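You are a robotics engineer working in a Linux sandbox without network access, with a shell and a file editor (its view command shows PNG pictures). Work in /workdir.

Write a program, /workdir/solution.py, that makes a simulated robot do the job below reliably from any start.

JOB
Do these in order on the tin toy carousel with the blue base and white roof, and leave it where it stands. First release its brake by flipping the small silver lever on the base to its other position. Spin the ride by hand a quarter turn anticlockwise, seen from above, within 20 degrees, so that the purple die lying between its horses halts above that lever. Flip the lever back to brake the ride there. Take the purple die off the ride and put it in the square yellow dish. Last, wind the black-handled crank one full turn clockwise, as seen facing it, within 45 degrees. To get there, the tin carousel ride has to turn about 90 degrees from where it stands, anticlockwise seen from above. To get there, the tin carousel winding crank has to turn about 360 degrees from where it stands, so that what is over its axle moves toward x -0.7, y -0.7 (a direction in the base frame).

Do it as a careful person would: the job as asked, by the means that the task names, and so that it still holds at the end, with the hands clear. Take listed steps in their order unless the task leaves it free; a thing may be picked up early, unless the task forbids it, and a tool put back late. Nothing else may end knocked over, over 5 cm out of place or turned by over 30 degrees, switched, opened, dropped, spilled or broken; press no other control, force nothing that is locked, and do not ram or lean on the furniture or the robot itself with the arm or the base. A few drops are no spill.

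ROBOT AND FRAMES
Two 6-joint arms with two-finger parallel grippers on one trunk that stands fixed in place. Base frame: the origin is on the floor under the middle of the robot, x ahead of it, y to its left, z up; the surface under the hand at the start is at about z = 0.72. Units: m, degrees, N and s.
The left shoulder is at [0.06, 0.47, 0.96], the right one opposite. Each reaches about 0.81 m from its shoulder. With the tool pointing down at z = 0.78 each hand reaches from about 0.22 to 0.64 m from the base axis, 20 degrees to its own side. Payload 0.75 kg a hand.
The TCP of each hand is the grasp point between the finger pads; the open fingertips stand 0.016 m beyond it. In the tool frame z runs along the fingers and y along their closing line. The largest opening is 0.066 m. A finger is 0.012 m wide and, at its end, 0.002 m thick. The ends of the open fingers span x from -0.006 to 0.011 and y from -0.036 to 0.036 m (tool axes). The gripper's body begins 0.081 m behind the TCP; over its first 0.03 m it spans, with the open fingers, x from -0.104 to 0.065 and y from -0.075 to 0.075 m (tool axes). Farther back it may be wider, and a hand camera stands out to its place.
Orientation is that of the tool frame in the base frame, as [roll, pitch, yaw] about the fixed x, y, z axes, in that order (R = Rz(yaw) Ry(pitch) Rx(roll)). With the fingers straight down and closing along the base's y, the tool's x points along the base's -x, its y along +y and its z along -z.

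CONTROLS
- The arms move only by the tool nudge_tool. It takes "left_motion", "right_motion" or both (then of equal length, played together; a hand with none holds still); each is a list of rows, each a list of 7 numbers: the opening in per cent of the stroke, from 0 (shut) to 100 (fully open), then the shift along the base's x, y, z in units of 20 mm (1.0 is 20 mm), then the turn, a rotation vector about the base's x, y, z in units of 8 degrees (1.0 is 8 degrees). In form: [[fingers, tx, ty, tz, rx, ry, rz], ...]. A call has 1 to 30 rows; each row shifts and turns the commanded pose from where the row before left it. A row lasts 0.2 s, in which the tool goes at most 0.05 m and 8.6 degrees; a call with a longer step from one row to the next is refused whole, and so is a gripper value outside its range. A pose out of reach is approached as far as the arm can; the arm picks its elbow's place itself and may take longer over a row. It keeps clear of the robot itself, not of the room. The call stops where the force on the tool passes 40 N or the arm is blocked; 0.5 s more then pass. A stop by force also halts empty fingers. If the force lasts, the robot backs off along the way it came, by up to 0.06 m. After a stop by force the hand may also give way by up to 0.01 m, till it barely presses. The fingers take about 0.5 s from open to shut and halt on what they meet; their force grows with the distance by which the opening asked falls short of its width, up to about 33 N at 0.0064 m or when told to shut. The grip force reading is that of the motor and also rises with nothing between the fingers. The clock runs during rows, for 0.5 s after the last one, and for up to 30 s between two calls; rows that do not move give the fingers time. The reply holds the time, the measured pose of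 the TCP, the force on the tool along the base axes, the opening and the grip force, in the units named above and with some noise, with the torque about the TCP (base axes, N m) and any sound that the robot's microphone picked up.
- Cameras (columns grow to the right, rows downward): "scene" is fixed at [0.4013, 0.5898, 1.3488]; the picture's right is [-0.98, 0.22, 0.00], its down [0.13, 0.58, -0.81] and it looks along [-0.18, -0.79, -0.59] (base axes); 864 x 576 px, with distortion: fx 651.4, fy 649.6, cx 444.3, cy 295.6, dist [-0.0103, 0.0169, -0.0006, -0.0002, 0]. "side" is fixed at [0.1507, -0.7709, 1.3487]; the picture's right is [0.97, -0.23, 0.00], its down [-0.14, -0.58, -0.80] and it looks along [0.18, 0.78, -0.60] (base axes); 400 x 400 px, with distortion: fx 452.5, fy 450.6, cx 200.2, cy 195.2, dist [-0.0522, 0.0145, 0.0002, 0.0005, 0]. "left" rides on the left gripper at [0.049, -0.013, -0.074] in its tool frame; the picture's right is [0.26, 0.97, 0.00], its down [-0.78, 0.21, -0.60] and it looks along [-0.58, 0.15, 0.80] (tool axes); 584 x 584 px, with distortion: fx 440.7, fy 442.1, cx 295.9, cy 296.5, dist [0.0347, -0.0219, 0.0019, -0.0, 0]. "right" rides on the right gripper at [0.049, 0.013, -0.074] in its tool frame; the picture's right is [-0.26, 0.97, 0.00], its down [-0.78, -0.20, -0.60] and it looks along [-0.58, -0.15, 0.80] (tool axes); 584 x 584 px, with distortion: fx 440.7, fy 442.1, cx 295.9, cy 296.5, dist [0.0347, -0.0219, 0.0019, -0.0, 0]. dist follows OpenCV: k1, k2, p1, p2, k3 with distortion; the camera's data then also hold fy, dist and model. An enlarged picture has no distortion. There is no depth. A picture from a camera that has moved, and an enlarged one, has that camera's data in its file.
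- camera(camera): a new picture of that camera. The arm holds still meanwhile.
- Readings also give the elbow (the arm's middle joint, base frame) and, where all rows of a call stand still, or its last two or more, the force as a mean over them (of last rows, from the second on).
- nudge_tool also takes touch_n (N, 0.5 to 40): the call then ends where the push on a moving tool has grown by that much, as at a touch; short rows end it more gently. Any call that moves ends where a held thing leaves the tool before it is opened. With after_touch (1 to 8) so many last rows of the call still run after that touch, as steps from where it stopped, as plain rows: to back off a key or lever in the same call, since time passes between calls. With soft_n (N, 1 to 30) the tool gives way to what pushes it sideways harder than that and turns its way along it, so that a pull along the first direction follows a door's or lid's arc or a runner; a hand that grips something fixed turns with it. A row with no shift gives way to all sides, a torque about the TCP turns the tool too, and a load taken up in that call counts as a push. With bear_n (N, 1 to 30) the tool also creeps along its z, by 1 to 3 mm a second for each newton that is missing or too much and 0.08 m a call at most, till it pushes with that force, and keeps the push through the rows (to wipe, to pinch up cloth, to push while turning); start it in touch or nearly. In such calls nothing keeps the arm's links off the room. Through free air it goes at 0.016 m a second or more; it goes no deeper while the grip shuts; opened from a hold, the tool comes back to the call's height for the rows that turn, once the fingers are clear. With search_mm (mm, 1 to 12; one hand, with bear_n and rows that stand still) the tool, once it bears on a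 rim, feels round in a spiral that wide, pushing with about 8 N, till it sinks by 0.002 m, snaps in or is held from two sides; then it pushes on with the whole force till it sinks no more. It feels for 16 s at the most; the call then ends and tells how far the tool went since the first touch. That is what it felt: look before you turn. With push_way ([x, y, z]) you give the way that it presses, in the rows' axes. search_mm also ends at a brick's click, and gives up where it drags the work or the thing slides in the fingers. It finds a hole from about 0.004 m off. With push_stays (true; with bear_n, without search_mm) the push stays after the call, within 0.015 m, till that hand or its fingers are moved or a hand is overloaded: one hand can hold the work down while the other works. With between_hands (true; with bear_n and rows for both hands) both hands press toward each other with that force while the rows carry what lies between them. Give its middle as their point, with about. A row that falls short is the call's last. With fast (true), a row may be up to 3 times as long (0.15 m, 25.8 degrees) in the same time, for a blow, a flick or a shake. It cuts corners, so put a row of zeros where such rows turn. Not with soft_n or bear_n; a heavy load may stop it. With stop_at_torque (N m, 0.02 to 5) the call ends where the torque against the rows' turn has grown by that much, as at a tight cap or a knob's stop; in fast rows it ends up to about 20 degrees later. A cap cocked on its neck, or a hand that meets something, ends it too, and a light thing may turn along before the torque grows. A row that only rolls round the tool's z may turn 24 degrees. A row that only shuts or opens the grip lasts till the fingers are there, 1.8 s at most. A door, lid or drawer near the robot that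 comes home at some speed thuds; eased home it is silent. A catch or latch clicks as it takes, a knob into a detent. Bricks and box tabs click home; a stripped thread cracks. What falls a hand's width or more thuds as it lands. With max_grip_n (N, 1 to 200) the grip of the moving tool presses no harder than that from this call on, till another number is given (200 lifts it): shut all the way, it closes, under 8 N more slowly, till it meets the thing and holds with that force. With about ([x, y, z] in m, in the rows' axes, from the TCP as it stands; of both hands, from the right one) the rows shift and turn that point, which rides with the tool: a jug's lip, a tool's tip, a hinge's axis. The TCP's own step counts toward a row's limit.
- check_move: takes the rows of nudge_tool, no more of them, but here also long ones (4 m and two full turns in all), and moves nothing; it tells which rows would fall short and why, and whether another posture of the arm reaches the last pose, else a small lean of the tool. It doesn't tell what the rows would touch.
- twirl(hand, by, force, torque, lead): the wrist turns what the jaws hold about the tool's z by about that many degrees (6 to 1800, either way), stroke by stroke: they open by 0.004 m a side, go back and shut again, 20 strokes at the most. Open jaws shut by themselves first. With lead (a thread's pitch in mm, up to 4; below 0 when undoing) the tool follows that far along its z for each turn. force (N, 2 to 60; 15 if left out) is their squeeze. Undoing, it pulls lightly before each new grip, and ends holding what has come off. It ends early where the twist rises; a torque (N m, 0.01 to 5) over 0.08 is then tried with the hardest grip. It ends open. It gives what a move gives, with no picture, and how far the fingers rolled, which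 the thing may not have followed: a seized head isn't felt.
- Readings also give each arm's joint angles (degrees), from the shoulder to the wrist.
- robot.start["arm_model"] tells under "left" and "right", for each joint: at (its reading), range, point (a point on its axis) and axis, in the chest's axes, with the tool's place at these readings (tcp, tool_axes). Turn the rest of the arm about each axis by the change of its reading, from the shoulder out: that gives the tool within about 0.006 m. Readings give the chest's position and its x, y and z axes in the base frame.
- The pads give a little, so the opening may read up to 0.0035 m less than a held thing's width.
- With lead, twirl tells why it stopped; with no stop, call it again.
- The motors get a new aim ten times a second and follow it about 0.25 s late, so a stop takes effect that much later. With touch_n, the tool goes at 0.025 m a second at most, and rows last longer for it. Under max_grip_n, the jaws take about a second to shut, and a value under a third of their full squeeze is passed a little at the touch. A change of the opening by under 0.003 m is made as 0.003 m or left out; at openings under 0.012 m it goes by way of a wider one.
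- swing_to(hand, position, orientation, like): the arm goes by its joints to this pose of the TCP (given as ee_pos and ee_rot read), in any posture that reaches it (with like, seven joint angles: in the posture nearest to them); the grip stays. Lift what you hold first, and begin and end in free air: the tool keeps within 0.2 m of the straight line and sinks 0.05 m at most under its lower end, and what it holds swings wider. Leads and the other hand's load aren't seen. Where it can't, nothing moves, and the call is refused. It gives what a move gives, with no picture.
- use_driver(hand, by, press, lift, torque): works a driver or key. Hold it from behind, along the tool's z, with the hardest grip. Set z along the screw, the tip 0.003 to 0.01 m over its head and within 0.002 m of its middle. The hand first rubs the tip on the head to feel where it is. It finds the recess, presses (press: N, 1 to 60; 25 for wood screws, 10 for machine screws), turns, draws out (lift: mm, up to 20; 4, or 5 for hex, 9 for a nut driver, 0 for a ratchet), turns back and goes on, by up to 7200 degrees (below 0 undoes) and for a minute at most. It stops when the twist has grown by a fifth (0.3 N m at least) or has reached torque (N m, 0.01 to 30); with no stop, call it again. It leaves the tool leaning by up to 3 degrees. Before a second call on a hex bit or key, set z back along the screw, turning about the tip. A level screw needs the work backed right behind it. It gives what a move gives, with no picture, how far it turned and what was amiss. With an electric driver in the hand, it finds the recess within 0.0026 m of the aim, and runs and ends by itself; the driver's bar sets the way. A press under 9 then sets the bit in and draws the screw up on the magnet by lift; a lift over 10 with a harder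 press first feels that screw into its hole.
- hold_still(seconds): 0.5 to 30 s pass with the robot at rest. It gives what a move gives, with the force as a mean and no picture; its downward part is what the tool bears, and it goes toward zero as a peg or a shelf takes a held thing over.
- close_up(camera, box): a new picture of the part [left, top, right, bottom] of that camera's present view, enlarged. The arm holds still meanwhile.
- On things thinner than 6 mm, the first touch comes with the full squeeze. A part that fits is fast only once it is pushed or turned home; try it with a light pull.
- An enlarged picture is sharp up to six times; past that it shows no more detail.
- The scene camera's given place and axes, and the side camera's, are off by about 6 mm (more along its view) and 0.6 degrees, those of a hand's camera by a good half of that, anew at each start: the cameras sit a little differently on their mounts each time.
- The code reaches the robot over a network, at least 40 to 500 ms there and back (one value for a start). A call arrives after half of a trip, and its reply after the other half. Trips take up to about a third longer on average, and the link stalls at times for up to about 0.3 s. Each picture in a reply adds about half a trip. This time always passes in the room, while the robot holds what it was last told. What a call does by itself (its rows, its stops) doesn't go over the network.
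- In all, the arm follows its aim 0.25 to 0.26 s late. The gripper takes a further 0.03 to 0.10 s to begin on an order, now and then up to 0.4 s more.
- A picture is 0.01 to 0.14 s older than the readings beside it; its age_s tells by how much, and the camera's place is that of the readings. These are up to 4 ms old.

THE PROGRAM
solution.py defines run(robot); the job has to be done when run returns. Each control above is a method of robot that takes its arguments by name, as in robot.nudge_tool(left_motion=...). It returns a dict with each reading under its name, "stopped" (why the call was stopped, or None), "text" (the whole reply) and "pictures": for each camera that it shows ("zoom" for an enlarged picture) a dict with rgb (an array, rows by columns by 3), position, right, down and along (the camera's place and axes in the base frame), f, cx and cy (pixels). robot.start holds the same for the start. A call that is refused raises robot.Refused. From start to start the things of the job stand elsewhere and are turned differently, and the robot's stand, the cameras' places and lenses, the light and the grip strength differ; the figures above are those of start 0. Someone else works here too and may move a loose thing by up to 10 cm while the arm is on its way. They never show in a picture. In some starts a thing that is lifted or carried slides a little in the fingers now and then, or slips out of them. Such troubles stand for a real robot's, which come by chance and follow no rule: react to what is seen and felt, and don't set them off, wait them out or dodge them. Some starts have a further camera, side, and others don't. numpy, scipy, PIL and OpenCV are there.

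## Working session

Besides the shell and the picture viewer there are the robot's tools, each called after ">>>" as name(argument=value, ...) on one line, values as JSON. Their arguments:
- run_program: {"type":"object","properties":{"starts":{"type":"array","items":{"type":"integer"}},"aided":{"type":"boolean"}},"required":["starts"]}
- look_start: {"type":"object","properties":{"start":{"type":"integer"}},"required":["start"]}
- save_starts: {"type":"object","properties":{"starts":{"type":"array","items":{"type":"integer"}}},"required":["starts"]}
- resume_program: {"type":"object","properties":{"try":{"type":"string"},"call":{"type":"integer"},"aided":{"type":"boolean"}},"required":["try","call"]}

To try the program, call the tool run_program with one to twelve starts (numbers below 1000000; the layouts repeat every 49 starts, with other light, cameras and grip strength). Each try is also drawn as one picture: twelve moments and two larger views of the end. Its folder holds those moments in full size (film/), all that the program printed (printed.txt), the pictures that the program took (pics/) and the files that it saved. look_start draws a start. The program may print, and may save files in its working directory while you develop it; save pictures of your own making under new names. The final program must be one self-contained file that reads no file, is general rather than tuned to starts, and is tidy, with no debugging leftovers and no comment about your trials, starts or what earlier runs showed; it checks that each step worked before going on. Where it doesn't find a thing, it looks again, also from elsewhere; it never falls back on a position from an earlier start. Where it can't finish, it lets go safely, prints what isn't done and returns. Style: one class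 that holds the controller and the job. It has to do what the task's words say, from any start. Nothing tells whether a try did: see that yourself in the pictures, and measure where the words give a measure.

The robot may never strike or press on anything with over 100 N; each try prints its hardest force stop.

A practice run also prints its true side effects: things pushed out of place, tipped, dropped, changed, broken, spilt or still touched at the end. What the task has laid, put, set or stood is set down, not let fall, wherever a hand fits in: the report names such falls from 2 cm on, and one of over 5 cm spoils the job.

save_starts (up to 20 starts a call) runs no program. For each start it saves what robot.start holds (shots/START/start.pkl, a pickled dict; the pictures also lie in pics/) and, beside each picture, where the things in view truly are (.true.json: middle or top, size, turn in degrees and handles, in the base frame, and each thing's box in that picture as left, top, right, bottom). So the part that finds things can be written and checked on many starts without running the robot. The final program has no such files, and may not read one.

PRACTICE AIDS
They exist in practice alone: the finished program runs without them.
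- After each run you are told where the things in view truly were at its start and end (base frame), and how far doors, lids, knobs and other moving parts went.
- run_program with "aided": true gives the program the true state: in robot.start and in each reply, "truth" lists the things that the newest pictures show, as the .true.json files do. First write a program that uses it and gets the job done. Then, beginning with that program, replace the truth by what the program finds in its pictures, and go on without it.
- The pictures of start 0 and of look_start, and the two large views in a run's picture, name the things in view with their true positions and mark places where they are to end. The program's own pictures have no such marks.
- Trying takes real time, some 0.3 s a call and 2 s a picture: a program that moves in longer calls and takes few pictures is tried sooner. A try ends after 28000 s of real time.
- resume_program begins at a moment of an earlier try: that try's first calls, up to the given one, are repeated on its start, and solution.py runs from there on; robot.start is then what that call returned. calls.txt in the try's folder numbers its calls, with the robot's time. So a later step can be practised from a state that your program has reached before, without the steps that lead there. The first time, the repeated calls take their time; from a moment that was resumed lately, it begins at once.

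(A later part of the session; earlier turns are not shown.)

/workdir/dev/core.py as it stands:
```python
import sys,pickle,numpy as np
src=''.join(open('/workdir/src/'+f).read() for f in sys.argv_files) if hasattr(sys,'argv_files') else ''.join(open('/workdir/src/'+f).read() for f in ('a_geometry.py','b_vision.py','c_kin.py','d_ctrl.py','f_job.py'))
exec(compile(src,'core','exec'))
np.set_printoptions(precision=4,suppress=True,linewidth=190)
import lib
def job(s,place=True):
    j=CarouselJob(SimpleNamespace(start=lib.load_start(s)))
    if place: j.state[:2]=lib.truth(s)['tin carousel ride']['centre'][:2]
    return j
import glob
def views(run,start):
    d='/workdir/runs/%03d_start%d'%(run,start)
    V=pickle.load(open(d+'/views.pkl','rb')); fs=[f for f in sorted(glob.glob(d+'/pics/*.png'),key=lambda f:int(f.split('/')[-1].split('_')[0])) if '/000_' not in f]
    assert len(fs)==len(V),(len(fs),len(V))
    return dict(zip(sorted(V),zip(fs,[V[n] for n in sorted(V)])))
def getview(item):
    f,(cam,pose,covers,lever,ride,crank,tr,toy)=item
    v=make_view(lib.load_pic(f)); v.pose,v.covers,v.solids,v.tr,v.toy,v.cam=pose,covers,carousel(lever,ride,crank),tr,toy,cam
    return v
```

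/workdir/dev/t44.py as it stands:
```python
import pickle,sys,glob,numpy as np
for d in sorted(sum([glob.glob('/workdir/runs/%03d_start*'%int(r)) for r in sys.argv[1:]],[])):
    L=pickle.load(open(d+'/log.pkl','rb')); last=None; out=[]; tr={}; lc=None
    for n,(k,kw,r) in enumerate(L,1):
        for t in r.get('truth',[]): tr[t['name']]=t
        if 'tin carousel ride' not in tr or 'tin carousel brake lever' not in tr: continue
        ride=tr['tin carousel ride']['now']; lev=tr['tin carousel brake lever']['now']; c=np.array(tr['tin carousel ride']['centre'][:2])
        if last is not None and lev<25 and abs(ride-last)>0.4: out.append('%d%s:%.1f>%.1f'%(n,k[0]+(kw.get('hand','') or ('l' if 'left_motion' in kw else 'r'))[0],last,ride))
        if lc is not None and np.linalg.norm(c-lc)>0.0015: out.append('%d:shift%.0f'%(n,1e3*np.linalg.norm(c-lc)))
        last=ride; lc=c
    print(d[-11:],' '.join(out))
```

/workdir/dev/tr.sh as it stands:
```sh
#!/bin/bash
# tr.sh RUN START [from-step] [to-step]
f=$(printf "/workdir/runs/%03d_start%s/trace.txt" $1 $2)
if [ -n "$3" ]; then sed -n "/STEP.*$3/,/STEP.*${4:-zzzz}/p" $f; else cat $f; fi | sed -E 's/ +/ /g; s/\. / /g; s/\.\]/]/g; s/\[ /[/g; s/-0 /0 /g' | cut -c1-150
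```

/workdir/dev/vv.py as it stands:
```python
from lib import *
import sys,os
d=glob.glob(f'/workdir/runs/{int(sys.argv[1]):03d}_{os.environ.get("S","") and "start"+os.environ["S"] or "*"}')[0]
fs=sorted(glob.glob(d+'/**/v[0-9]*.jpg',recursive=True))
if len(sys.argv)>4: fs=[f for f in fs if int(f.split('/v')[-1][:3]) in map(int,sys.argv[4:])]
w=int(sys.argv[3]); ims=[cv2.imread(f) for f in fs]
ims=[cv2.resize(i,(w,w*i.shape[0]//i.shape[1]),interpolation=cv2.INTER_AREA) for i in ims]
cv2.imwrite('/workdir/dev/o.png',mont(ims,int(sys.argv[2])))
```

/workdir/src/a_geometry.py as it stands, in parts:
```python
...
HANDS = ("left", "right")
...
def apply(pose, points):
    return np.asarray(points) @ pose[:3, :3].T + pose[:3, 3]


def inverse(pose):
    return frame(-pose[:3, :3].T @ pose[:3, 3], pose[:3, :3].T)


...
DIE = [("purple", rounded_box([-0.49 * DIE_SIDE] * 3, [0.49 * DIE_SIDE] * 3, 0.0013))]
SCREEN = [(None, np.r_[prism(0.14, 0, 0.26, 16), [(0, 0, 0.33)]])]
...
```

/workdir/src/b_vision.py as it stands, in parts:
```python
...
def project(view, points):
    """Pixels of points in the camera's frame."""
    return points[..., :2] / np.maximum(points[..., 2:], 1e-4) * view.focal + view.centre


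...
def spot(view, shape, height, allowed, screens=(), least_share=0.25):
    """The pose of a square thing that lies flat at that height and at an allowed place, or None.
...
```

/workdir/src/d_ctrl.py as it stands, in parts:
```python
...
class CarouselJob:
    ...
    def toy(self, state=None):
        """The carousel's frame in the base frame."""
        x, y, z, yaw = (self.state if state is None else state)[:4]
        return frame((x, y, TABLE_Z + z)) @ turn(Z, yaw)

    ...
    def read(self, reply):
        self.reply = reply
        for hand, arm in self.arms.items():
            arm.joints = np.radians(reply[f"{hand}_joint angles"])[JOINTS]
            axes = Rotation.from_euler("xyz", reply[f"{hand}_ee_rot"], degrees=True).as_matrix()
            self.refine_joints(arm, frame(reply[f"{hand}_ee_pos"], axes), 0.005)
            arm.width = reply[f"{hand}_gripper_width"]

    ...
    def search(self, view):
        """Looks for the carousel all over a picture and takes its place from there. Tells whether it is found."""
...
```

>>> run_program(starts=[98,99,100,102,104,105,107,109,110,111,113,116], aided=true)

```text
start 98: the program ran to its end; ended at 216 s after 144 calls; force stops 0; side effects: none; picture: runs/029_start98/film.png
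truly, at the start (base frame, m): tin carousel brake lever middle [0.38, 0.001, 0.763], turned to -0.0 degrees (shut 0.0, open 50.0); tin carousel ride middle [0.52, 0.0, 0.95], turned to 0.0 degrees (shut 0.0, open 360.0); game die middle [0.524, 0.049, 0.843], turned -129.0 degrees; finished badge dish middle [0.428, -0.324, 0.732], turned -7.0 degrees; tin carousel winding crank middle [0.404, 0.116, 0.744], turned to -0.0 degrees (shut 0.0, open 360.0); tin carousel middle [0.52, 0.0, 0.773], turned -135.0 degrees
truly, at the end (base frame, m): tin carousel brake lever middle [0.38, 0.001, 0.763], turned to -0.0 degrees (shut 0.0, open 50.0); tin carousel ride middle [0.52, 0.0, 0.95], turned to 88.5 degrees (shut 0.0, open 360.0); game die middle [0.42, -0.331, 0.733], turned 94.0 degrees; finished badge dish middle [0.428, -0.324, 0.732], turned -7.0 degrees; tin carousel winding crank middle [0.404, 0.116, 0.744], turned to 0.0 degrees (shut 0.0, open 360.0); toy truck middle [0.33, -0.56, 0.733], turned -140.0 degrees; toy robot middle [0.36, -0.72, 0.786], turned -90.0 degrees
truly, parts that move: tin carousel brake lever turns from 0 (shut) to 50 (open) degrees: -0 at the start, -0 to 50 on the way, -0 at the end; tin carousel ride turns from 0 (shut) to 360 (open) degrees: 0 at the start, -0.9 to 88.5 on the way, 88.5 at the end; tin carousel winding crank turns from 0 (shut) to 360 (open) degrees: -0 at the start, -0 to -0 on the way, 0 at the end
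The job is done.
cpu 28

start 99: the program ran to its end; ended at 263 s after 153 calls; force stops 0; side effects: none; picture: runs/029_start99/film.png
truly, at the start (base frame, m): tin carousel brake lever middle [0.38, -0.049, 0.763], turned to -0.0 degrees (shut 0.0, open 50.0); tin carousel ride middle [0.52, -0.05, 0.95], turned to -0.0 degrees (shut 0.0, open 360.0); game die middle [0.512, 0.013, 0.843], turned -159.0 degrees; finished badge dish middle [0.455, -0.35, 0.732], turned -147.0 degrees; tin carousel winding crank middle [0.404, 0.066, 0.744], turned to 0.0 degrees (shut 0.0, open 360.0); tin carousel middle [0.52, -0.05, 0.773], turned -135.0 degrees
truly, at the end (base frame, m): tin carousel brake lever middle [0.38, -0.049, 0.763], turned to -0.0 degrees (shut 0.0, open 50.0); tin carousel ride middle [0.52, -0.05, 0.95], turned to 87.1 degrees (shut 0.0, open 360.0); game die middle [0.459, -0.351, 0.733], turned 79.0 degrees; finished badge dish middle [0.455, -0.35, 0.732], turned -147.0 degrees; tin carousel winding crank middle [0.404, 0.066, 0.744], turned to 0.0 degrees (shut 0.0, open 360.0); toy truck middle [0.33, -0.61, 0.733], turned -140.0 degrees
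truly, parts that move: tin carousel brake lever turns from 0 (shut) to 50 (open) degrees: -0 at the start, -0 to 50 on the way, -0 at the end; tin carousel ride turns from 0 (shut) to 360 (open) degrees: -0 at the start, -1.5 to 87.1 on the way, 87.1 at the end; tin carousel winding crank turns from 0 (shut) to 360 (open) degrees: 0 at the start, 0 to 0 on the way, 0 at the end
The job is done.
cpu 30

start 100: the program ran to its end; ended at 222 s after 140 calls; force stops 0; side effects: none; picture: runs/029_start100/film.png
truly, at the start (base frame, m): tin carousel brake lever middle [0.38, 0.001, 0.763], turned to -0.0 degrees (shut 0.0, open 50.0); tin carousel ride middle [0.52, 0.0, 0.95], turned to 0.0 degrees (shut 0.0, open 360.0); game die middle [0.52, 0.038, 0.843], turned 101.0 degrees; finished badge dish middle [0.439, -0.361, 0.732], turned -111.0 degrees; tin carousel winding crank middle [0.404, 0.116, 0.744], turned to -0.0 degrees (shut 0.0, open 360.0); tin carousel middle [0.52, 0.0, 0.773], turned -135.0 degrees
truly, at the end (base frame, m): tin carousel brake lever middle [0.38, 0.001, 0.763], turned to -0.0 degrees (shut 0.0, open 50.0); tin carousel ride middle [0.52, 0.0, 0.95], turned to 90.9 degrees (shut 0.0, open 360.0); game die middle [0.442, -0.363, 0.733], turned -34.0 degrees; finished badge dish middle [0.439, -0.361, 0.732], turned -111.0 degrees; tin carousel winding crank middle [0.404, 0.116, 0.744], turned to 0.0 degrees (shut 0.0, open 360.0); toy truck middle [0.33, -0.56, 0.733], turned -140.0 degrees
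truly, parts that move: tin carousel brake lever turns from 0 (shut) to 50 (open) degrees: -0 at the start, -0 to 50 on the way, -0 at the end; tin carousel ride turns from 0 (shut) to 360 (open) degrees: 0 at the start, -1.2 to 90.9 on the way, 90.9 at the end; tin carousel winding crank turns from 0 (shut) to 360 (open) degrees: -0 at the start, -0 to -0 on the way, 0 at the end
The job is done.
cpu 27

start 102: the program ran to its end; ended at 259 s after 149 calls; force stops 0; side effects: none; picture: runs/029_start102/film.png
truly, at the start (base frame, m): tin carousel brake lever middle [0.43, 0.001, 0.763], turned to -0.0 degrees (shut 0.0, open 50.0); tin carousel ride middle [0.57, 0.0, 0.95], turned to 0.0 degrees (shut 0.0, open 360.0); game die middle [0.579, 0.054, 0.843], turned -62.0 degrees; finished badge dish middle [0.445, -0.399, 0.732], turned 77.0 degrees; tin carousel winding crank middle [0.454, 0.116, 0.744], turned to -0.0 degrees (shut 0.0, open 360.0); tin carousel middle [0.57, 0.0, 0.773], turned -135.0 degrees
truly, at the end (base frame, m): tin carousel brake lever middle [0.431, 0.002, 0.763], turned to 0.0 degrees (shut 0.0, open 50.0); tin carousel ride middle [0.571, 0.0, 0.95], turned to 88.8 degrees (shut 0.0, open 360.0); game die middle [0.45, -0.397, 0.733], turned -160.0 degrees; finished badge dish middle [0.445, -0.399, 0.732], turned 77.0 degrees; tin carousel winding crank middle [0.454, 0.116, 0.744], turned to 0.0 degrees (shut 0.0, open 360.0); toy truck middle [0.38, -0.56, 0.733], turned -140.0 degrees
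truly, parts that move: tin carousel brake lever turns from 0 (shut) to 50 (open) degrees: -0 at the start, -0 to 50 on the way, 0 at the end; tin carousel ride turns from 0 (shut) to 360 (open) degrees: 0 at the start, -0.8 to 88.8 on the way, 88.8 at the end; tin carousel winding crank turns from 0 (shut) to 360 (open) degrees: -0 at the start, -0 to -0 on the way, 0 at the end
The job is done.
cpu 28

start 104: the program ran to its end; ended at 220 s after 146 calls; force stops 0; side effects: none; picture: runs/029_start104/film.png
truly, at the start (base frame, m): tin carousel brake lever middle [0.38, -0.049, 0.763], turned to -0.0 degrees (shut 0.0, open 50.0); tin carousel ride middle [0.52, -0.05, 0.95], turned to 0.0 degrees (shut 0.0, open 360.0); game die middle [0.518, -0.013, 0.843], turned 91.0 degrees; finished badge dish middle [0.552, -0.405, 0.732], turned 178.0 degrees; tin carousel winding crank middle [0.404, 0.066, 0.744], turned to -0.0 degrees (shut 0.0, open 360.0); tin carousel middle [0.52, -0.05, 0.773], turned -135.0 degrees
truly, at the end (base frame, m): tin carousel ride middle [0.52, -0.05, 0.95], turned to 90.2 degrees (shut 0.0, open 360.0); game die middle [0.554, -0.403, 0.733], turned 180.0 degrees; finished badge dish middle [0.553, -0.405, 0.732], turned 178.0 degrees; tin carousel winding crank middle [0.404, 0.066, 0.744], turned to -0.0 degrees (shut 0.0, open 360.0); toy truck middle [0.33, -0.61, 0.733], turned -140.0 degrees
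truly, parts that move: tin carousel brake lever turns from 0 (shut) to 50 (open) degrees: -0 at the start, -0 to 50 on the way, -0 at the end; tin carousel ride turns from 0 (shut) to 360 (open) degrees: 0 at the start, -1.4 to 90.2 on the way, 90.2 at the end; tin carousel winding crank turns from 0 (shut) to 360 (open) degrees: -0 at the start, -0 to -0 on the way, -0 at the end
The job is done.
cpu 30

start 105: the program ran to its end; ended at 255 s after 146 calls; force stops 0; side effects: none; picture: runs/029_start105/film.png
truly, at the start (base frame, m): tin carousel brake lever middle [0.38, -0.049, 0.763], turned to -0.0 degrees (shut 0.0, open 50.0); tin carousel ride middle [0.52, -0.05, 0.95], turned to -0.0 degrees (shut 0.0, open 360.0); game die middle [0.535, 0.021, 0.843], turned -35.0 degrees; finished badge dish middle [0.46, -0.346, 0.732], turned 20.0 degrees; tin carousel winding crank middle [0.404, 0.066, 0.744], turned to 0.0 degrees (shut 0.0, open 360.0); tin carousel middle [0.52, -0.05, 0.773], turned -135.0 degrees
truly, at the end (base frame, m): tin carousel brake lever middle [0.38, -0.049, 0.763], turned to -0.0 degrees (shut 0.0, open 50.0); tin carousel ride middle [0.52, -0.05, 0.95], turned to 87.4 degrees (shut 0.0, open 360.0); game die middle [0.462, -0.339, 0.733], turned -110.0 degrees; finished badge dish middle [0.46, -0.346, 0.732], turned 20.0 degrees; tin carousel winding crank middle [0.404, 0.066, 0.744], turned to -0.0 degrees (shut 0.0, open 360.0); toy truck middle [0.33, -0.61, 0.733], turned -140.0 degrees
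truly, parts that move: tin carousel brake lever turns from 0 (shut) to 50 (open) degrees: -0 at the start, -0 to 50 on the way, -0 at the end; tin carousel ride turns from 0 (shut) to 360 (open) degrees: -0 at the start, -1.2 to 87.7 on the way, 87.4 at the end; tin carousel winding crank turns from 0 (shut) to 360 (open) degrees: 0 at the start, 0 to 0 on the way, -0 at the end
The job is done.
cpu 33

start 107: the program ran to its end; ended at 266 s after 143 calls; force stops 0; side effects: none; picture: runs/029_start107/film.png
truly, at the start (base frame, m): tin carousel brake lever middle [0.38, 0.051, 0.763], turned to -0.0 degrees (shut 0.0, open 50.0); tin carousel ride middle [0.52, 0.05, 0.95], turned to 0.0 degrees (shut 0.0, open 360.0); game die middle [0.506, 0.114, 0.843], turned 45.0 degrees; finished badge dish middle [0.411, -0.309, 0.732], turned 74.0 degrees; tin carousel winding crank middle [0.404, 0.166, 0.744], turned to -0.0 degrees (shut 0.0, open 360.0); tin carousel middle [0.52, 0.05, 0.773], turned -135.0 degrees
truly, at the end (base frame, m): tin carousel brake lever middle [0.38, 0.051, 0.763], turned to -0.0 degrees (shut 0.0, open 50.0); tin carousel ride middle [0.52, 0.05, 0.95], turned to 90.3 degrees (shut 0.0, open 360.0); game die middle [0.41, -0.316, 0.733], turned -72.0 degrees; finished badge dish middle [0.411, -0.309, 0.732], turned 74.0 degrees; tin carousel winding crank middle [0.404, 0.166, 0.744], turned to -0.0 degrees (shut 0.0, open 360.0); toy truck middle [0.33, -0.51, 0.733], turned -140.0 degrees; toy robot middle [0.36, -0.67, 0.786], turned -90.0 degrees; soft dusting brush middle [0.48, -0.57, 0.74], turned -90.0 degrees
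truly, parts that move: tin carousel brake lever turns from 0 (shut) to 50 (open) degrees: -0 at the start, -0 to 50 on the way, -0 at the end; tin carousel ride turns from 0 (shut) to 360 (open) degrees: 0 at the start, -1.5 to 90.3 on the way, 90.3 at the end; tin carousel winding crank turns from 0 (shut) to 360 (open) degrees: -0 at the start, -0 to -0 on the way, -0 at the end
The job is done.
cpu 32

start 109: the program ran to its end; ended at 253 s after 143 calls; force stops 0; side effects: none; picture: runs/029_start109/film.png
truly, at the start (base frame, m): tin carousel brake lever middle [0.43, 0.001, 0.763], turned to -0.0 degrees (shut 0.0, open 50.0); tin carousel ride middle [0.57, 0.0, 0.95], turned to 0.0 degrees (shut 0.0, open 360.0); game die middle [0.586, 0.083, 0.843], turned 11.0 degrees; finished badge dish middle [0.532, -0.365, 0.732], turned -87.0 degrees; tin carousel winding crank middle [0.454, 0.116, 0.744], turned to -0.0 degrees (shut 0.0, open 360.0); tin carousel middle [0.57, 0.0, 0.773], turned -135.0 degrees
truly, at the end (base frame, m): tin carousel brake lever middle [0.43, 0.001, 0.763], turned to -0.0 degrees (shut 0.0, open 50.0); tin carousel ride middle [0.57, 0.0, 0.95], turned to 91.5 degrees (shut 0.0, open 360.0); game die middle [0.531, -0.365, 0.733], turned -92.0 degrees; finished badge dish middle [0.532, -0.365, 0.732], turned -87.0 degrees; tin carousel winding crank middle [0.454, 0.116, 0.744], turned to -0.0 degrees (shut 0.0, open 360.0); toy truck middle [0.38, -0.56, 0.733], turned -140.0 degrees
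truly, parts that move: tin carousel brake lever turns from 0 (shut) to 50 (open) degrees: -0 at the start, -0 to 50 on the way, -0 at the end; tin carousel ride turns from 0 (shut) to 360 (open) degrees: 0 at the start, -1.5 to 91.5 on the way, 91.5 at the end; tin carousel winding crank turns from 0 (shut) to 360 (open) degrees: -0 at the start, -0 to -0 on the way, -0 at the end
The job is done.
cpu 29

start 110: the program ran to its end; ended at 233 s after 148 calls; force stops 0; side effects: none; picture: runs/029_start110/film.png
truly, at the start (base frame, m): tin carousel brake lever middle [0.38, 0.001, 0.763], turned to -0.0 degrees (shut 0.0, open 50.0); tin carousel ride middle [0.52, 0.0, 0.95], turned to -0.0 degrees (shut 0.0, open 360.0); game die middle [0.532, 0.094, 0.843], turned -89.0 degrees; finished badge dish middle [0.434, -0.404, 0.732], turned -63.0 degrees; tin carousel winding crank middle [0.404, 0.116, 0.744], turned to 0.0 degrees (shut 0.0, open 360.0); tin carousel middle [0.52, 0.0, 0.773], turned -135.0 degrees
truly, at the end (base frame, m): tin carousel brake lever middle [0.38, 0.001, 0.763], turned to -0.0 degrees (shut 0.0, open 50.0); tin carousel ride middle [0.52, 0.0, 0.95], turned to 88.3 degrees (shut 0.0, open 360.0); game die middle [0.433, -0.403, 0.733], turned -76.0 degrees; finished badge dish middle [0.436, -0.404, 0.732], turned -63.0 degrees; tin carousel winding crank middle [0.404, 0.116, 0.744], turned to -0.0 degrees (shut 0.0, open 360.0); toy truck middle [0.33, -0.56, 0.733], turned -140.0 degrees
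truly, parts that move: tin carousel brake lever turns from 0 (shut) to 50 (open) degrees: -0 at the start, -0 to 50 on the way, -0 at the end; tin carousel ride turns from 0 (shut) to 360 (open) degrees: -0 at the start, -1.5 to 88.3 on the way, 88.3 at the end; tin carousel winding crank turns from 0 (shut) to 360 (open) degrees: 0 at the start, 0 to 0 on the way, -0 at the end
The job is done.
cpu 28

start 111: the program ran to its end; ended at 284 s after 163 calls; force stops 0; side effects: none; picture: runs/029_start111/film.png
truly, at the start (base frame, m): tin carousel brake lever middle [0.38, -0.099, 0.763], turned to -0.0 degrees (shut 0.0, open 50.0); tin carousel ride middle [0.52, -0.1, 0.95], turned to 0.0 degrees (shut 0.0, open 360.0); game die middle [0.514, -0.024, 0.843], turned 167.0 degrees; finished badge dish middle [0.553, -0.47, 0.732], turned -24.0 degrees; tin carousel winding crank middle [0.404, 0.016, 0.744], turned to -0.0 degrees (shut 0.0, open 360.0); tin carousel middle [0.52, -0.1, 0.773], turned -135.0 degrees
truly, at the end (base frame, m): tin carousel brake lever middle [0.38, -0.099, 0.763], turned to -0.0 degrees (shut 0.0, open 50.0); tin carousel ride middle [0.52, -0.1, 0.95], turned to 88.9 degrees (shut 0.0, open 360.0); game die middle [0.554, -0.467, 0.733], turned 86.0 degrees; finished badge dish middle [0.553, -0.47, 0.732], turned -24.0 degrees; tin carousel winding crank middle [0.404, 0.016, 0.744], turned to 0.0 degrees (shut 0.0, open 360.0)
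truly, parts that move: tin carousel brake lever turns from 0 (shut) to 50 (open) degrees: -0 at the start, -0 to 50 on the way, -0 at the end; tin carousel ride turns from 0 (shut) to 360 (open) degrees: 0 at the start, -0.7 to 88.9 on the way, 88.9 at the end; tin carousel winding crank turns from 0 (shut) to 360 (open) degrees: -0 at the start, -0 to -0 on the way, 0 at the end
The job is done.
cpu 34

start 113: the program ran to its end; ended at 257 s after 173 calls; force stops 0; side effects: none; picture: runs/029_start113/film.png
truly, at the start (base frame, m): tin carousel brake lever middle [0.38, -0.099, 0.763], turned to -0.0 degrees (shut 0.0, open 50.0); tin carousel ride middle [0.52, -0.1, 0.95], turned to 0.0 degrees (shut 0.0, open 360.0); game die middle [0.505, -0.04, 0.843], turned -163.0 degrees; finished badge dish middle [0.5, -0.483, 0.732], turned 45.0 degrees; tin carousel winding crank middle [0.404, 0.016, 0.744], turned to -0.0 degrees (shut 0.0, open 360.0); tin carousel middle [0.52, -0.1, 0.773], turned -135.0 degrees
truly, at the end (base frame, m): tin carousel ride middle [0.52, -0.1, 0.95], turned to 89.7 degrees (shut 0.0, open 360.0); game die middle [0.5, -0.481, 0.733], turned 90.0 degrees; finished badge dish middle [0.501, -0.483, 0.732], turned 45.0 degrees; tin carousel winding crank middle [0.404, 0.016, 0.744], turned to 0.0 degrees (shut 0.0, open 360.0); toy truck middle [0.33, -0.66, 0.733], turned -140.0 degrees
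truly, parts that move: tin carousel brake lever turns from 0 (shut) to 50 (open) degrees: -0 at the start, -0 to 50 on the way, 0 at the end; tin carousel ride turns from 0 (shut) to 360 (open) degrees: 0 at the start, -1 to 89.7 on the way, 89.7 at the end; tin carousel winding crank turns from 0 (shut) to 360 (open) degrees: -0 at the start, -0 to -0 on the way, 0 at the end
The job is done.
cpu 37

start 116: the program ran to its end; ended at 247 s after 146 calls; force stops 0; side effects: none; picture: runs/029_start116/film.png
truly, at the start (base frame, m): tin carousel brake lever middle [0.38, -0.049, 0.763], turned to -0.0 degrees (shut 0.0, open 50.0); tin carousel ride middle [0.52, -0.05, 0.95], turned to 0.0 degrees (shut 0.0, open 360.0); game die middle [0.519, 0.026, 0.843], turned -7.0 degrees; finished badge dish middle [0.441, -0.417, 0.732], turned 67.0 degrees; tin carousel winding crank middle [0.404, 0.066, 0.744], turned to -0.0 degrees (shut 0.0, open 360.0); tin carousel middle [0.52, -0.05, 0.773], turned -135.0 degrees
truly, at the end (base frame, m): tin carousel brake lever middle [0.38, -0.049, 0.763], turned to -0.0 degrees (shut 0.0, open 50.0); tin carousel ride middle [0.52, -0.05, 0.95], turned to 89.0 degrees (shut 0.0, open 360.0); game die middle [0.444, -0.417, 0.733], turned -90.0 degrees; finished badge dish middle [0.441, -0.417, 0.732], turned 67.0 degrees; tin carousel winding crank middle [0.404, 0.066, 0.744], turned to -0.0 degrees (shut 0.0, open 360.0); toy truck middle [0.33, -0.61, 0.733], turned -140.0 degrees
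truly, parts that move: tin carousel brake lever turns from 0 (shut) to 50 (open) degrees: -0 at the start, -0 to 50 on the way, -0 at the end; tin carousel ride turns from 0 (shut) to 360 (open) degrees: 0 at the start, -1.1 to 89 on the way, 89 at the end; tin carousel winding crank turns from 0 (shut) to 360 (open) degrees: -0 at the start, -0 to -0 on the way, -0 at the end
The job is done.
cpu 29
```

```bash
cd /workdir/dev; python t44.py 29; grep -E "SETBACK|STOPPED|REFUSED|none" ../runs/029*/trace.txt | grep -v "dish none" | cut -c1-150; echo; grep -h "HEARD" ../runs/02[789]*/trace.txt | awk '{$2="";print}' | sort | uniq -c; echo; for d in ../runs/02[789]*; do echo -n "$(basename $d) "; grep " look" $d/trace.txt | awk '{print $5}' | sort -n | head -3 | tr '\n' ' '; echo -n "| lever pushes: "; sed -n '/STEP.*releasing/,/STEP.*turning/p' $d/trace.txt | grep " push .* r " | tail -1 | awk '{printf "%s ", $4}';  sed -n '/STEP.*braking/,/STEP.*putting/p' $d/trace.txt | grep " push .* r " | tail -1 | awk '{printf "%s ", $4}'; echo -n "| "; grep "parts lever" $d/trace.txt | sed -E 's/.*lever (-?[0-9]+) \[([^]]*)\].*/\1:\2/' | tr -s ' ' | tr '\n' ';'; echo; done
```

```text
29_start100 113nr:90.0>90.5 115nr:90.5>90.9
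29_start102 123nr:86.5>88.6
29_start104 119nr:87.0>89.9
29_start105 
29_start107 
29_start109 116nr:88.8>88.2 117nr:88.2>88.8 119nr:89.0>91.5
29_start110 
29_start111 135nr:87.9>88.8
29_start113 132nr:88.8>89.7
29_start116 119nr:88.0>89.0
029_start98 117nr:87.3>88.5
029_start99 122nr:86.6>86.1 123nr:86.1>87.1
../runs/029_start113/trace.txt:  die none 147
../runs/029_start113/trace.txt:  die none 155
../runs/029_start113/trace.txt:  die none 157

     48 HEARD  click

027_start17 0.71 0.76 0.76 | lever pushes: 10 4 | -25:1. 0.63;25:0. 0.98;25:0. 0.99;25:0.01 0.99;-25:1. 0.7;-25:1. 0.7;
027_start19 0.59 0.60 0.74 | lever pushes: 10 6 | -25:1. 0.88;25:0. 1.;25:0. 1.;25:0.02 1. ;-25:1. 0.66;-25:1. 0.68;
027_start30 0.41 0.55 0.61 | lever pushes: 8 4 | -25:1. 0.95;25:0.16 1. ;25:0.15 1. ;-25:1. 1.;-25:1. 1.;
027_start37 0.61 0.68 0.75 | lever pushes: 8 4 | -25:1. 0.9;25:0.27 1. ;25:0.23 1. ;-25:1. 0.89;-25:1. 0.86;
028_start52 0.35 0.47 0.51 | lever pushes: 8 4 | -25:1. 0.61;25:0. 0.91;25:0. 0.92;-25:1. 0.57;-25:1. 0.57;
028_start54 0.35 0.48 0.56 | lever pushes: 8 4 | -25:1. 0.74;25:0.01 0.99;25:0.01 0.98;25:0.01 0.99;-25:1. 0.78;-25:1. 0.79;
028_start57 0.38 0.42 0.57 | lever pushes: 8 4 | -25:1. 0.92;25:0.05 1. ;25:0.02 1. ;25:0.02 0.99;-25:1. 0.99;-25:1. 1.;
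028_start59 0.33 0.57 0.60 | lever pushes: 10 6 | -25:1. 0.64;25:0. 0.98;25:0. 0.95;25:0. 0.95;-25:1. 0.68;-25:1. 0.66;
028_start65 0.47 0.55 0.59 | lever pushes: 8 4 | -25:1. 0.86;25:0.02 1. ;25:0.02 1. ;-25:1. 0.83;-25:1. 0.82;
028_start73 0.28 0.38 0.67 | lever pushes: 10 4 | -25:1. 0.57;25:0. 0.94;25:0. 0.94;-25:1. 0.6;-25:1. 0.59;
028_start78 0.47 0.50 0.65 | lever pushes: 10 4 | -25:1. 0.83;25:0.07 1. ;25:0.05 1. ;25:0.09 1. ;-25:1. 0.85;-25:1. 0.85;
028_start81 0.36 0.42 0.50 | lever pushes: 8 4 | -25:1. 0.92;25:0.1 1. ;25:0.08 1. ;-25:1. 0.89;-25:1. 0.9;
029_start100 0.57 0.70 0.74 | lever pushes: 10 6 | -25:1. 0.81;25:0.09 1. ;25:0.07 1. ;-25:1. 0.71;-25:1. 0.73;-25:1. 0.8;-25:1. 0.77;
029_start102 0.59 0.70 0.73 | lever pushes: 8 4 | -25:1. 0.89;25:0.02 1. ;25:0.01 1. ;-25:1. 0.8;-25:1. 0.78;-25:1. 0.8;-25:1. 0.8;
029_start104 0.58 0.64 0.65 | lever pushes: 8 4 | -25:1. 0.93;25:0.01 0.99;25:0. 0.99;-25:1. 0.73;-25:1. 0.73;-25:1. 0.75;-25:1. 0.75;
029_start105 0.65 0.72 0.75 | lever pushes: 10 4 | -25:1. 0.71;25:0. 0.93;25:0. 0.92;-25:1. 0.6;-25:1. 0.61;-25:1. 0.6;-25:1. 0.61;
029_start107 0.58 0.63 0.73 | lever pushes: 10 4 | -25:1. 0.69;25:0.01 0.99;25:0. 0.99;-25:1. 0.69;-25:1. 0.74;-25:1. 0.68;-25:1. 0.71;
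029_start109 0.62 0.67 0.67 | lever pushes: 8 4 | -25:1. 0.88;25:0.05 1. ;25:0.07 1. ;-25:1. 0.87;-25:1. 0.86;-25:1. 1.;-25:1. 1.;
029_start110 0.71 0.74 0.81 | lever pushes: 8 4 | -25:1. 0.86;25:0. 0.98;25:0. 0.99;-25:1. 0.72;-25:1. 0.71;-25:1. 0.72;-25:1. 0.72;
029_start111 0.67 0.72 0.75 | lever pushes: 8 4 | -25:1. 0.68;25:0.01 0.95;25:0. 0.96;25:0. 0.94;-25:1. 0.58;-25:1. 0.6;-25:1. 0.61;-25:1. 0.6;
029_start113 0.68 0.73 0.79 | lever pushes: 8 4 | -25:1. 0.64;25:0. 0.94;25:0. 0.98;25:0. 0.96;-25:1. 0.64;-25:1. 0.63;-25:1. 0.62;-25:1. 0.62;-25:1. 0.64;
029_start116 0.58 0.63 0.68 | lever pushes: 8 4 | -25:1. 0.85;25:0.1 1. ;25:0.07 1. ;-25:1. 0.88;-25:1. 0.86;-25:1. 0.85;-25:1. 1.;
029_start98 0.55 0.69 0.76 | lever pushes: 8 4 | -25:1. 0.55;25:0. 0.98;25:0.01 0.97;-25:1. 0.6;-25:1. 0.62;-25:1. 0.59;-25:1. 0.64;
029_start99 0.54 0.57 0.62 | lever pushes: 10 6 | -25:1. 0.93;25:0.22 1. ;25:0.24 1. ;-25:1. 0.9;-25:1. 0.91;-25:1. 1.;-25:1. 0.87;
```

```bash
cd /workdir/dev; ./tr.sh 29 113 putting checking | tail -28 | cut -c1-130; for s in 73 59 52; do ./tr.sh 28 $s winding | grep look | awk '{printf "%s:%s/%s ",$2,$5,$7}'; echo; done; S=113 python vv.py 29 3 400 147 155 157
```

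```text
 glide 122 125 r err [-0.5 -1.2 -1.7] F [3 13 -8] w 29.7 g 0 | T lev 0 ride 89.1 crank 0 c [0.52, -0.1] y 0
 look 126 r m 0.82 h 164 jump [-0.1 0.3 -0.8] 0.2 ride 89.8 crank -1 yaw -1.6 | T lev 0 ride 89.1 crank 0 c [0.52, -0.1] y 0
 die 126 [-60.2 -14.5 122.8] yaw 16 sc 0.93 T [-60 -14 123] yaw 18
 glide 126 128 r err [0.3 1.2 0 ] F [-5 -12 5] w 29.7 g 0 | T lev 0 ride 89.1 crank 0 c [0.52, -0.1] y 0
 look 129 r m 0.68 h 107 jump [-0.3 0.5 -0.4] 0.2 ride 89.8 crank -1 yaw -1.6 | T lev 0 ride 89.1 crank 0 c [0.52, -0.1] y 0
 die 129 [-60.3 -14 122.8] yaw 16 sc 0.87 T [-60 -14 123] yaw 18
 glide 129 130 r err [-0.6 -0.4 -0.6] F [-7 -11 6] w 29.7 g 0 | T lev 0 ride 89.1 crank 0 c [0.52, -0.1] y 0
 grip 131 r F [-5 -11 6] w 22.7 g 33
 glide 131 133 r err [0.5 1.3 1.8] F [0 3 -8] w 22.7 g 33 | T lev 0 ride 89.7 crank 0 c [0.52, -0.1] y 0
 plan r 72 0.0s [-180 85 0.0801] merit 32.1 score 30.5 q [-2 32 93 0 60 -0]
 overlap 140 True 245/267
 grip 143 r F [-6 -1 5] w 32.8 g 0
 plan r 102 0.0s [] merit 65.6 score 63.9 q [24 10 108 -40 57 -137]
 die none 147
 grip 148 r F [13 7 -2] w 65.8 g 0
 plan r 30 0.0s [] merit 92.8 score 90.8 q [94 16 130 -79 78 2]
 look 154 r m 0.87 h 281 jump [-0.3 0.9 -0.3] 0.3 ride 90.2 crank -1 yaw -1.6 | T lev 0 ride 89.7 crank 0 c [0.52, -0.1] y 0
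 parts lever -25 [1 0.62] ride 0.57/0.37 [9.4 0 -4.9 -0.6]
 look 155 r m 0.86 h 276 jump [0.1 0.8 -0.2] 0.2 ride 90.2 crank -1 yaw -1.6 | T lev 0 ride 89.7 crank 0 c [0.52, -0.1] y 0
 die none 155
 die 156 [26.5 -356.6 10 ] yaw 6 sc 0.43 T [-20 -381 13] yaw 2
 die none 157
 plan r 93 0.0s [] merit 110.0 score 108.7 q [21 11 106 -20 66 20]
 die 161 [-5.6 -385.9 10 ] yaw 1 sc 0.48 T [-20 -381 13] yaw 2
 die 162 [-11.8 -380.1 10 ] yaw 2 sc 0.49 T [-20 -381 13] yaw 2
 overlap 161 True 500/517
 dish 161 [-13 -380.4 0 ] T [-19 -383 12]
STEP 162 checking the ride
140:1.00/99 144:1.00/94 155:1.00/100 164:1.00/89 173:0.98/97 182:1.00/96 194:0.73/107 204:0.67/95 213:0.28/24 224:0.38/32 234:0.82/68 250:0.93/293 251:0.92/291 
149:0.95/133 152:0.91/122 164:1.00/97 173:1.00/90 182:0.99/92 192:0.99/100 204:0.80/124 213:0.75/106 222:0.60/71 232:0.33/26 241:0.70/54 250:0.80/65 259:0.81/65 273:0.84/323 274:0.83/319 
140:0.93/128 142:0.85/97 154:1.00/99 165:0.82/95 176:0.98/87 185:0.99/104 196:0.85/138 207:0.51/57 217:0.47/40 226:0.35/27 235:0.82/65 244:0.79/66 252:1.00/76 268:0.79/302 269:0.81/308 
```

View /workdir/dev/o.png

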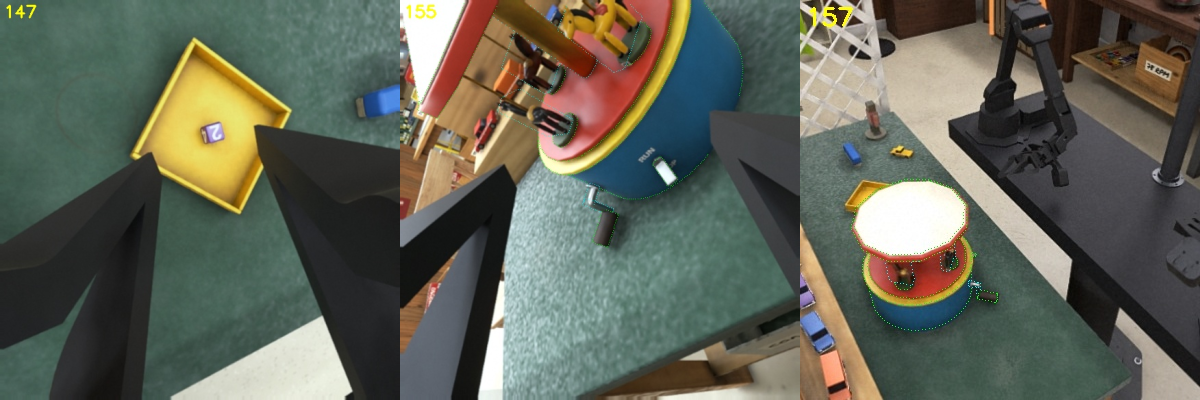

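```bash
cd /workdir/dev; cat > t46.py <<'E'
from core import *
import sys,re
tiles=[]
for d in sorted(glob.glob('/workdir/runs/02[789]_start*')):
    run,s=int(d.split('/')[-1][:3]),int(d.split('start')[-1])
    V=views(run,s)
    for n,item in V.items():
        tr=item[1][6]; t=tr.get('game die')
        if item[1][0] not in HANDS or 'zoom' in item[0] or t is None or t['centre'][2]>0.74: continue
        if not re.search(r'die (none )?%d\b'%n,open(d+'/trace.txt').read()): continue
        v=getview(item); p=project(v,apply(inverse(v.toy@v.pose),np.array(t['centre']))).astype(int)
        if (p<50).any() or (p>530).any(): continue
        die=spot(v,DIE,0.01,lambda q:True,SCREEN)
        sl=np.s_[p[1]-45:p[1]+45,p[0]-45:p[0]+45]
        a=cv2.resize(v.rgb[sl][:,:,::-1],(135,135)); b=cv2.resize(np.uint8(255*v.maps['purple'][sl]),(135,135))[...,None].repeat(3,2)
        im=np.hstack([a,b]); cv2.putText(im,'%d/%d %.2f'%(s,n,v.score),(2,12),0,0.45,(255,255,255),1); tiles.append(im)
while len(tiles)%5: tiles.append(0*tiles[0])
cv2.imwrite('o.png',np.vstack([np.hstack(tiles[i:i+5]) for i in range(0,len(tiles),5)]))
E
python t46.py
```

```text
(no output)
```

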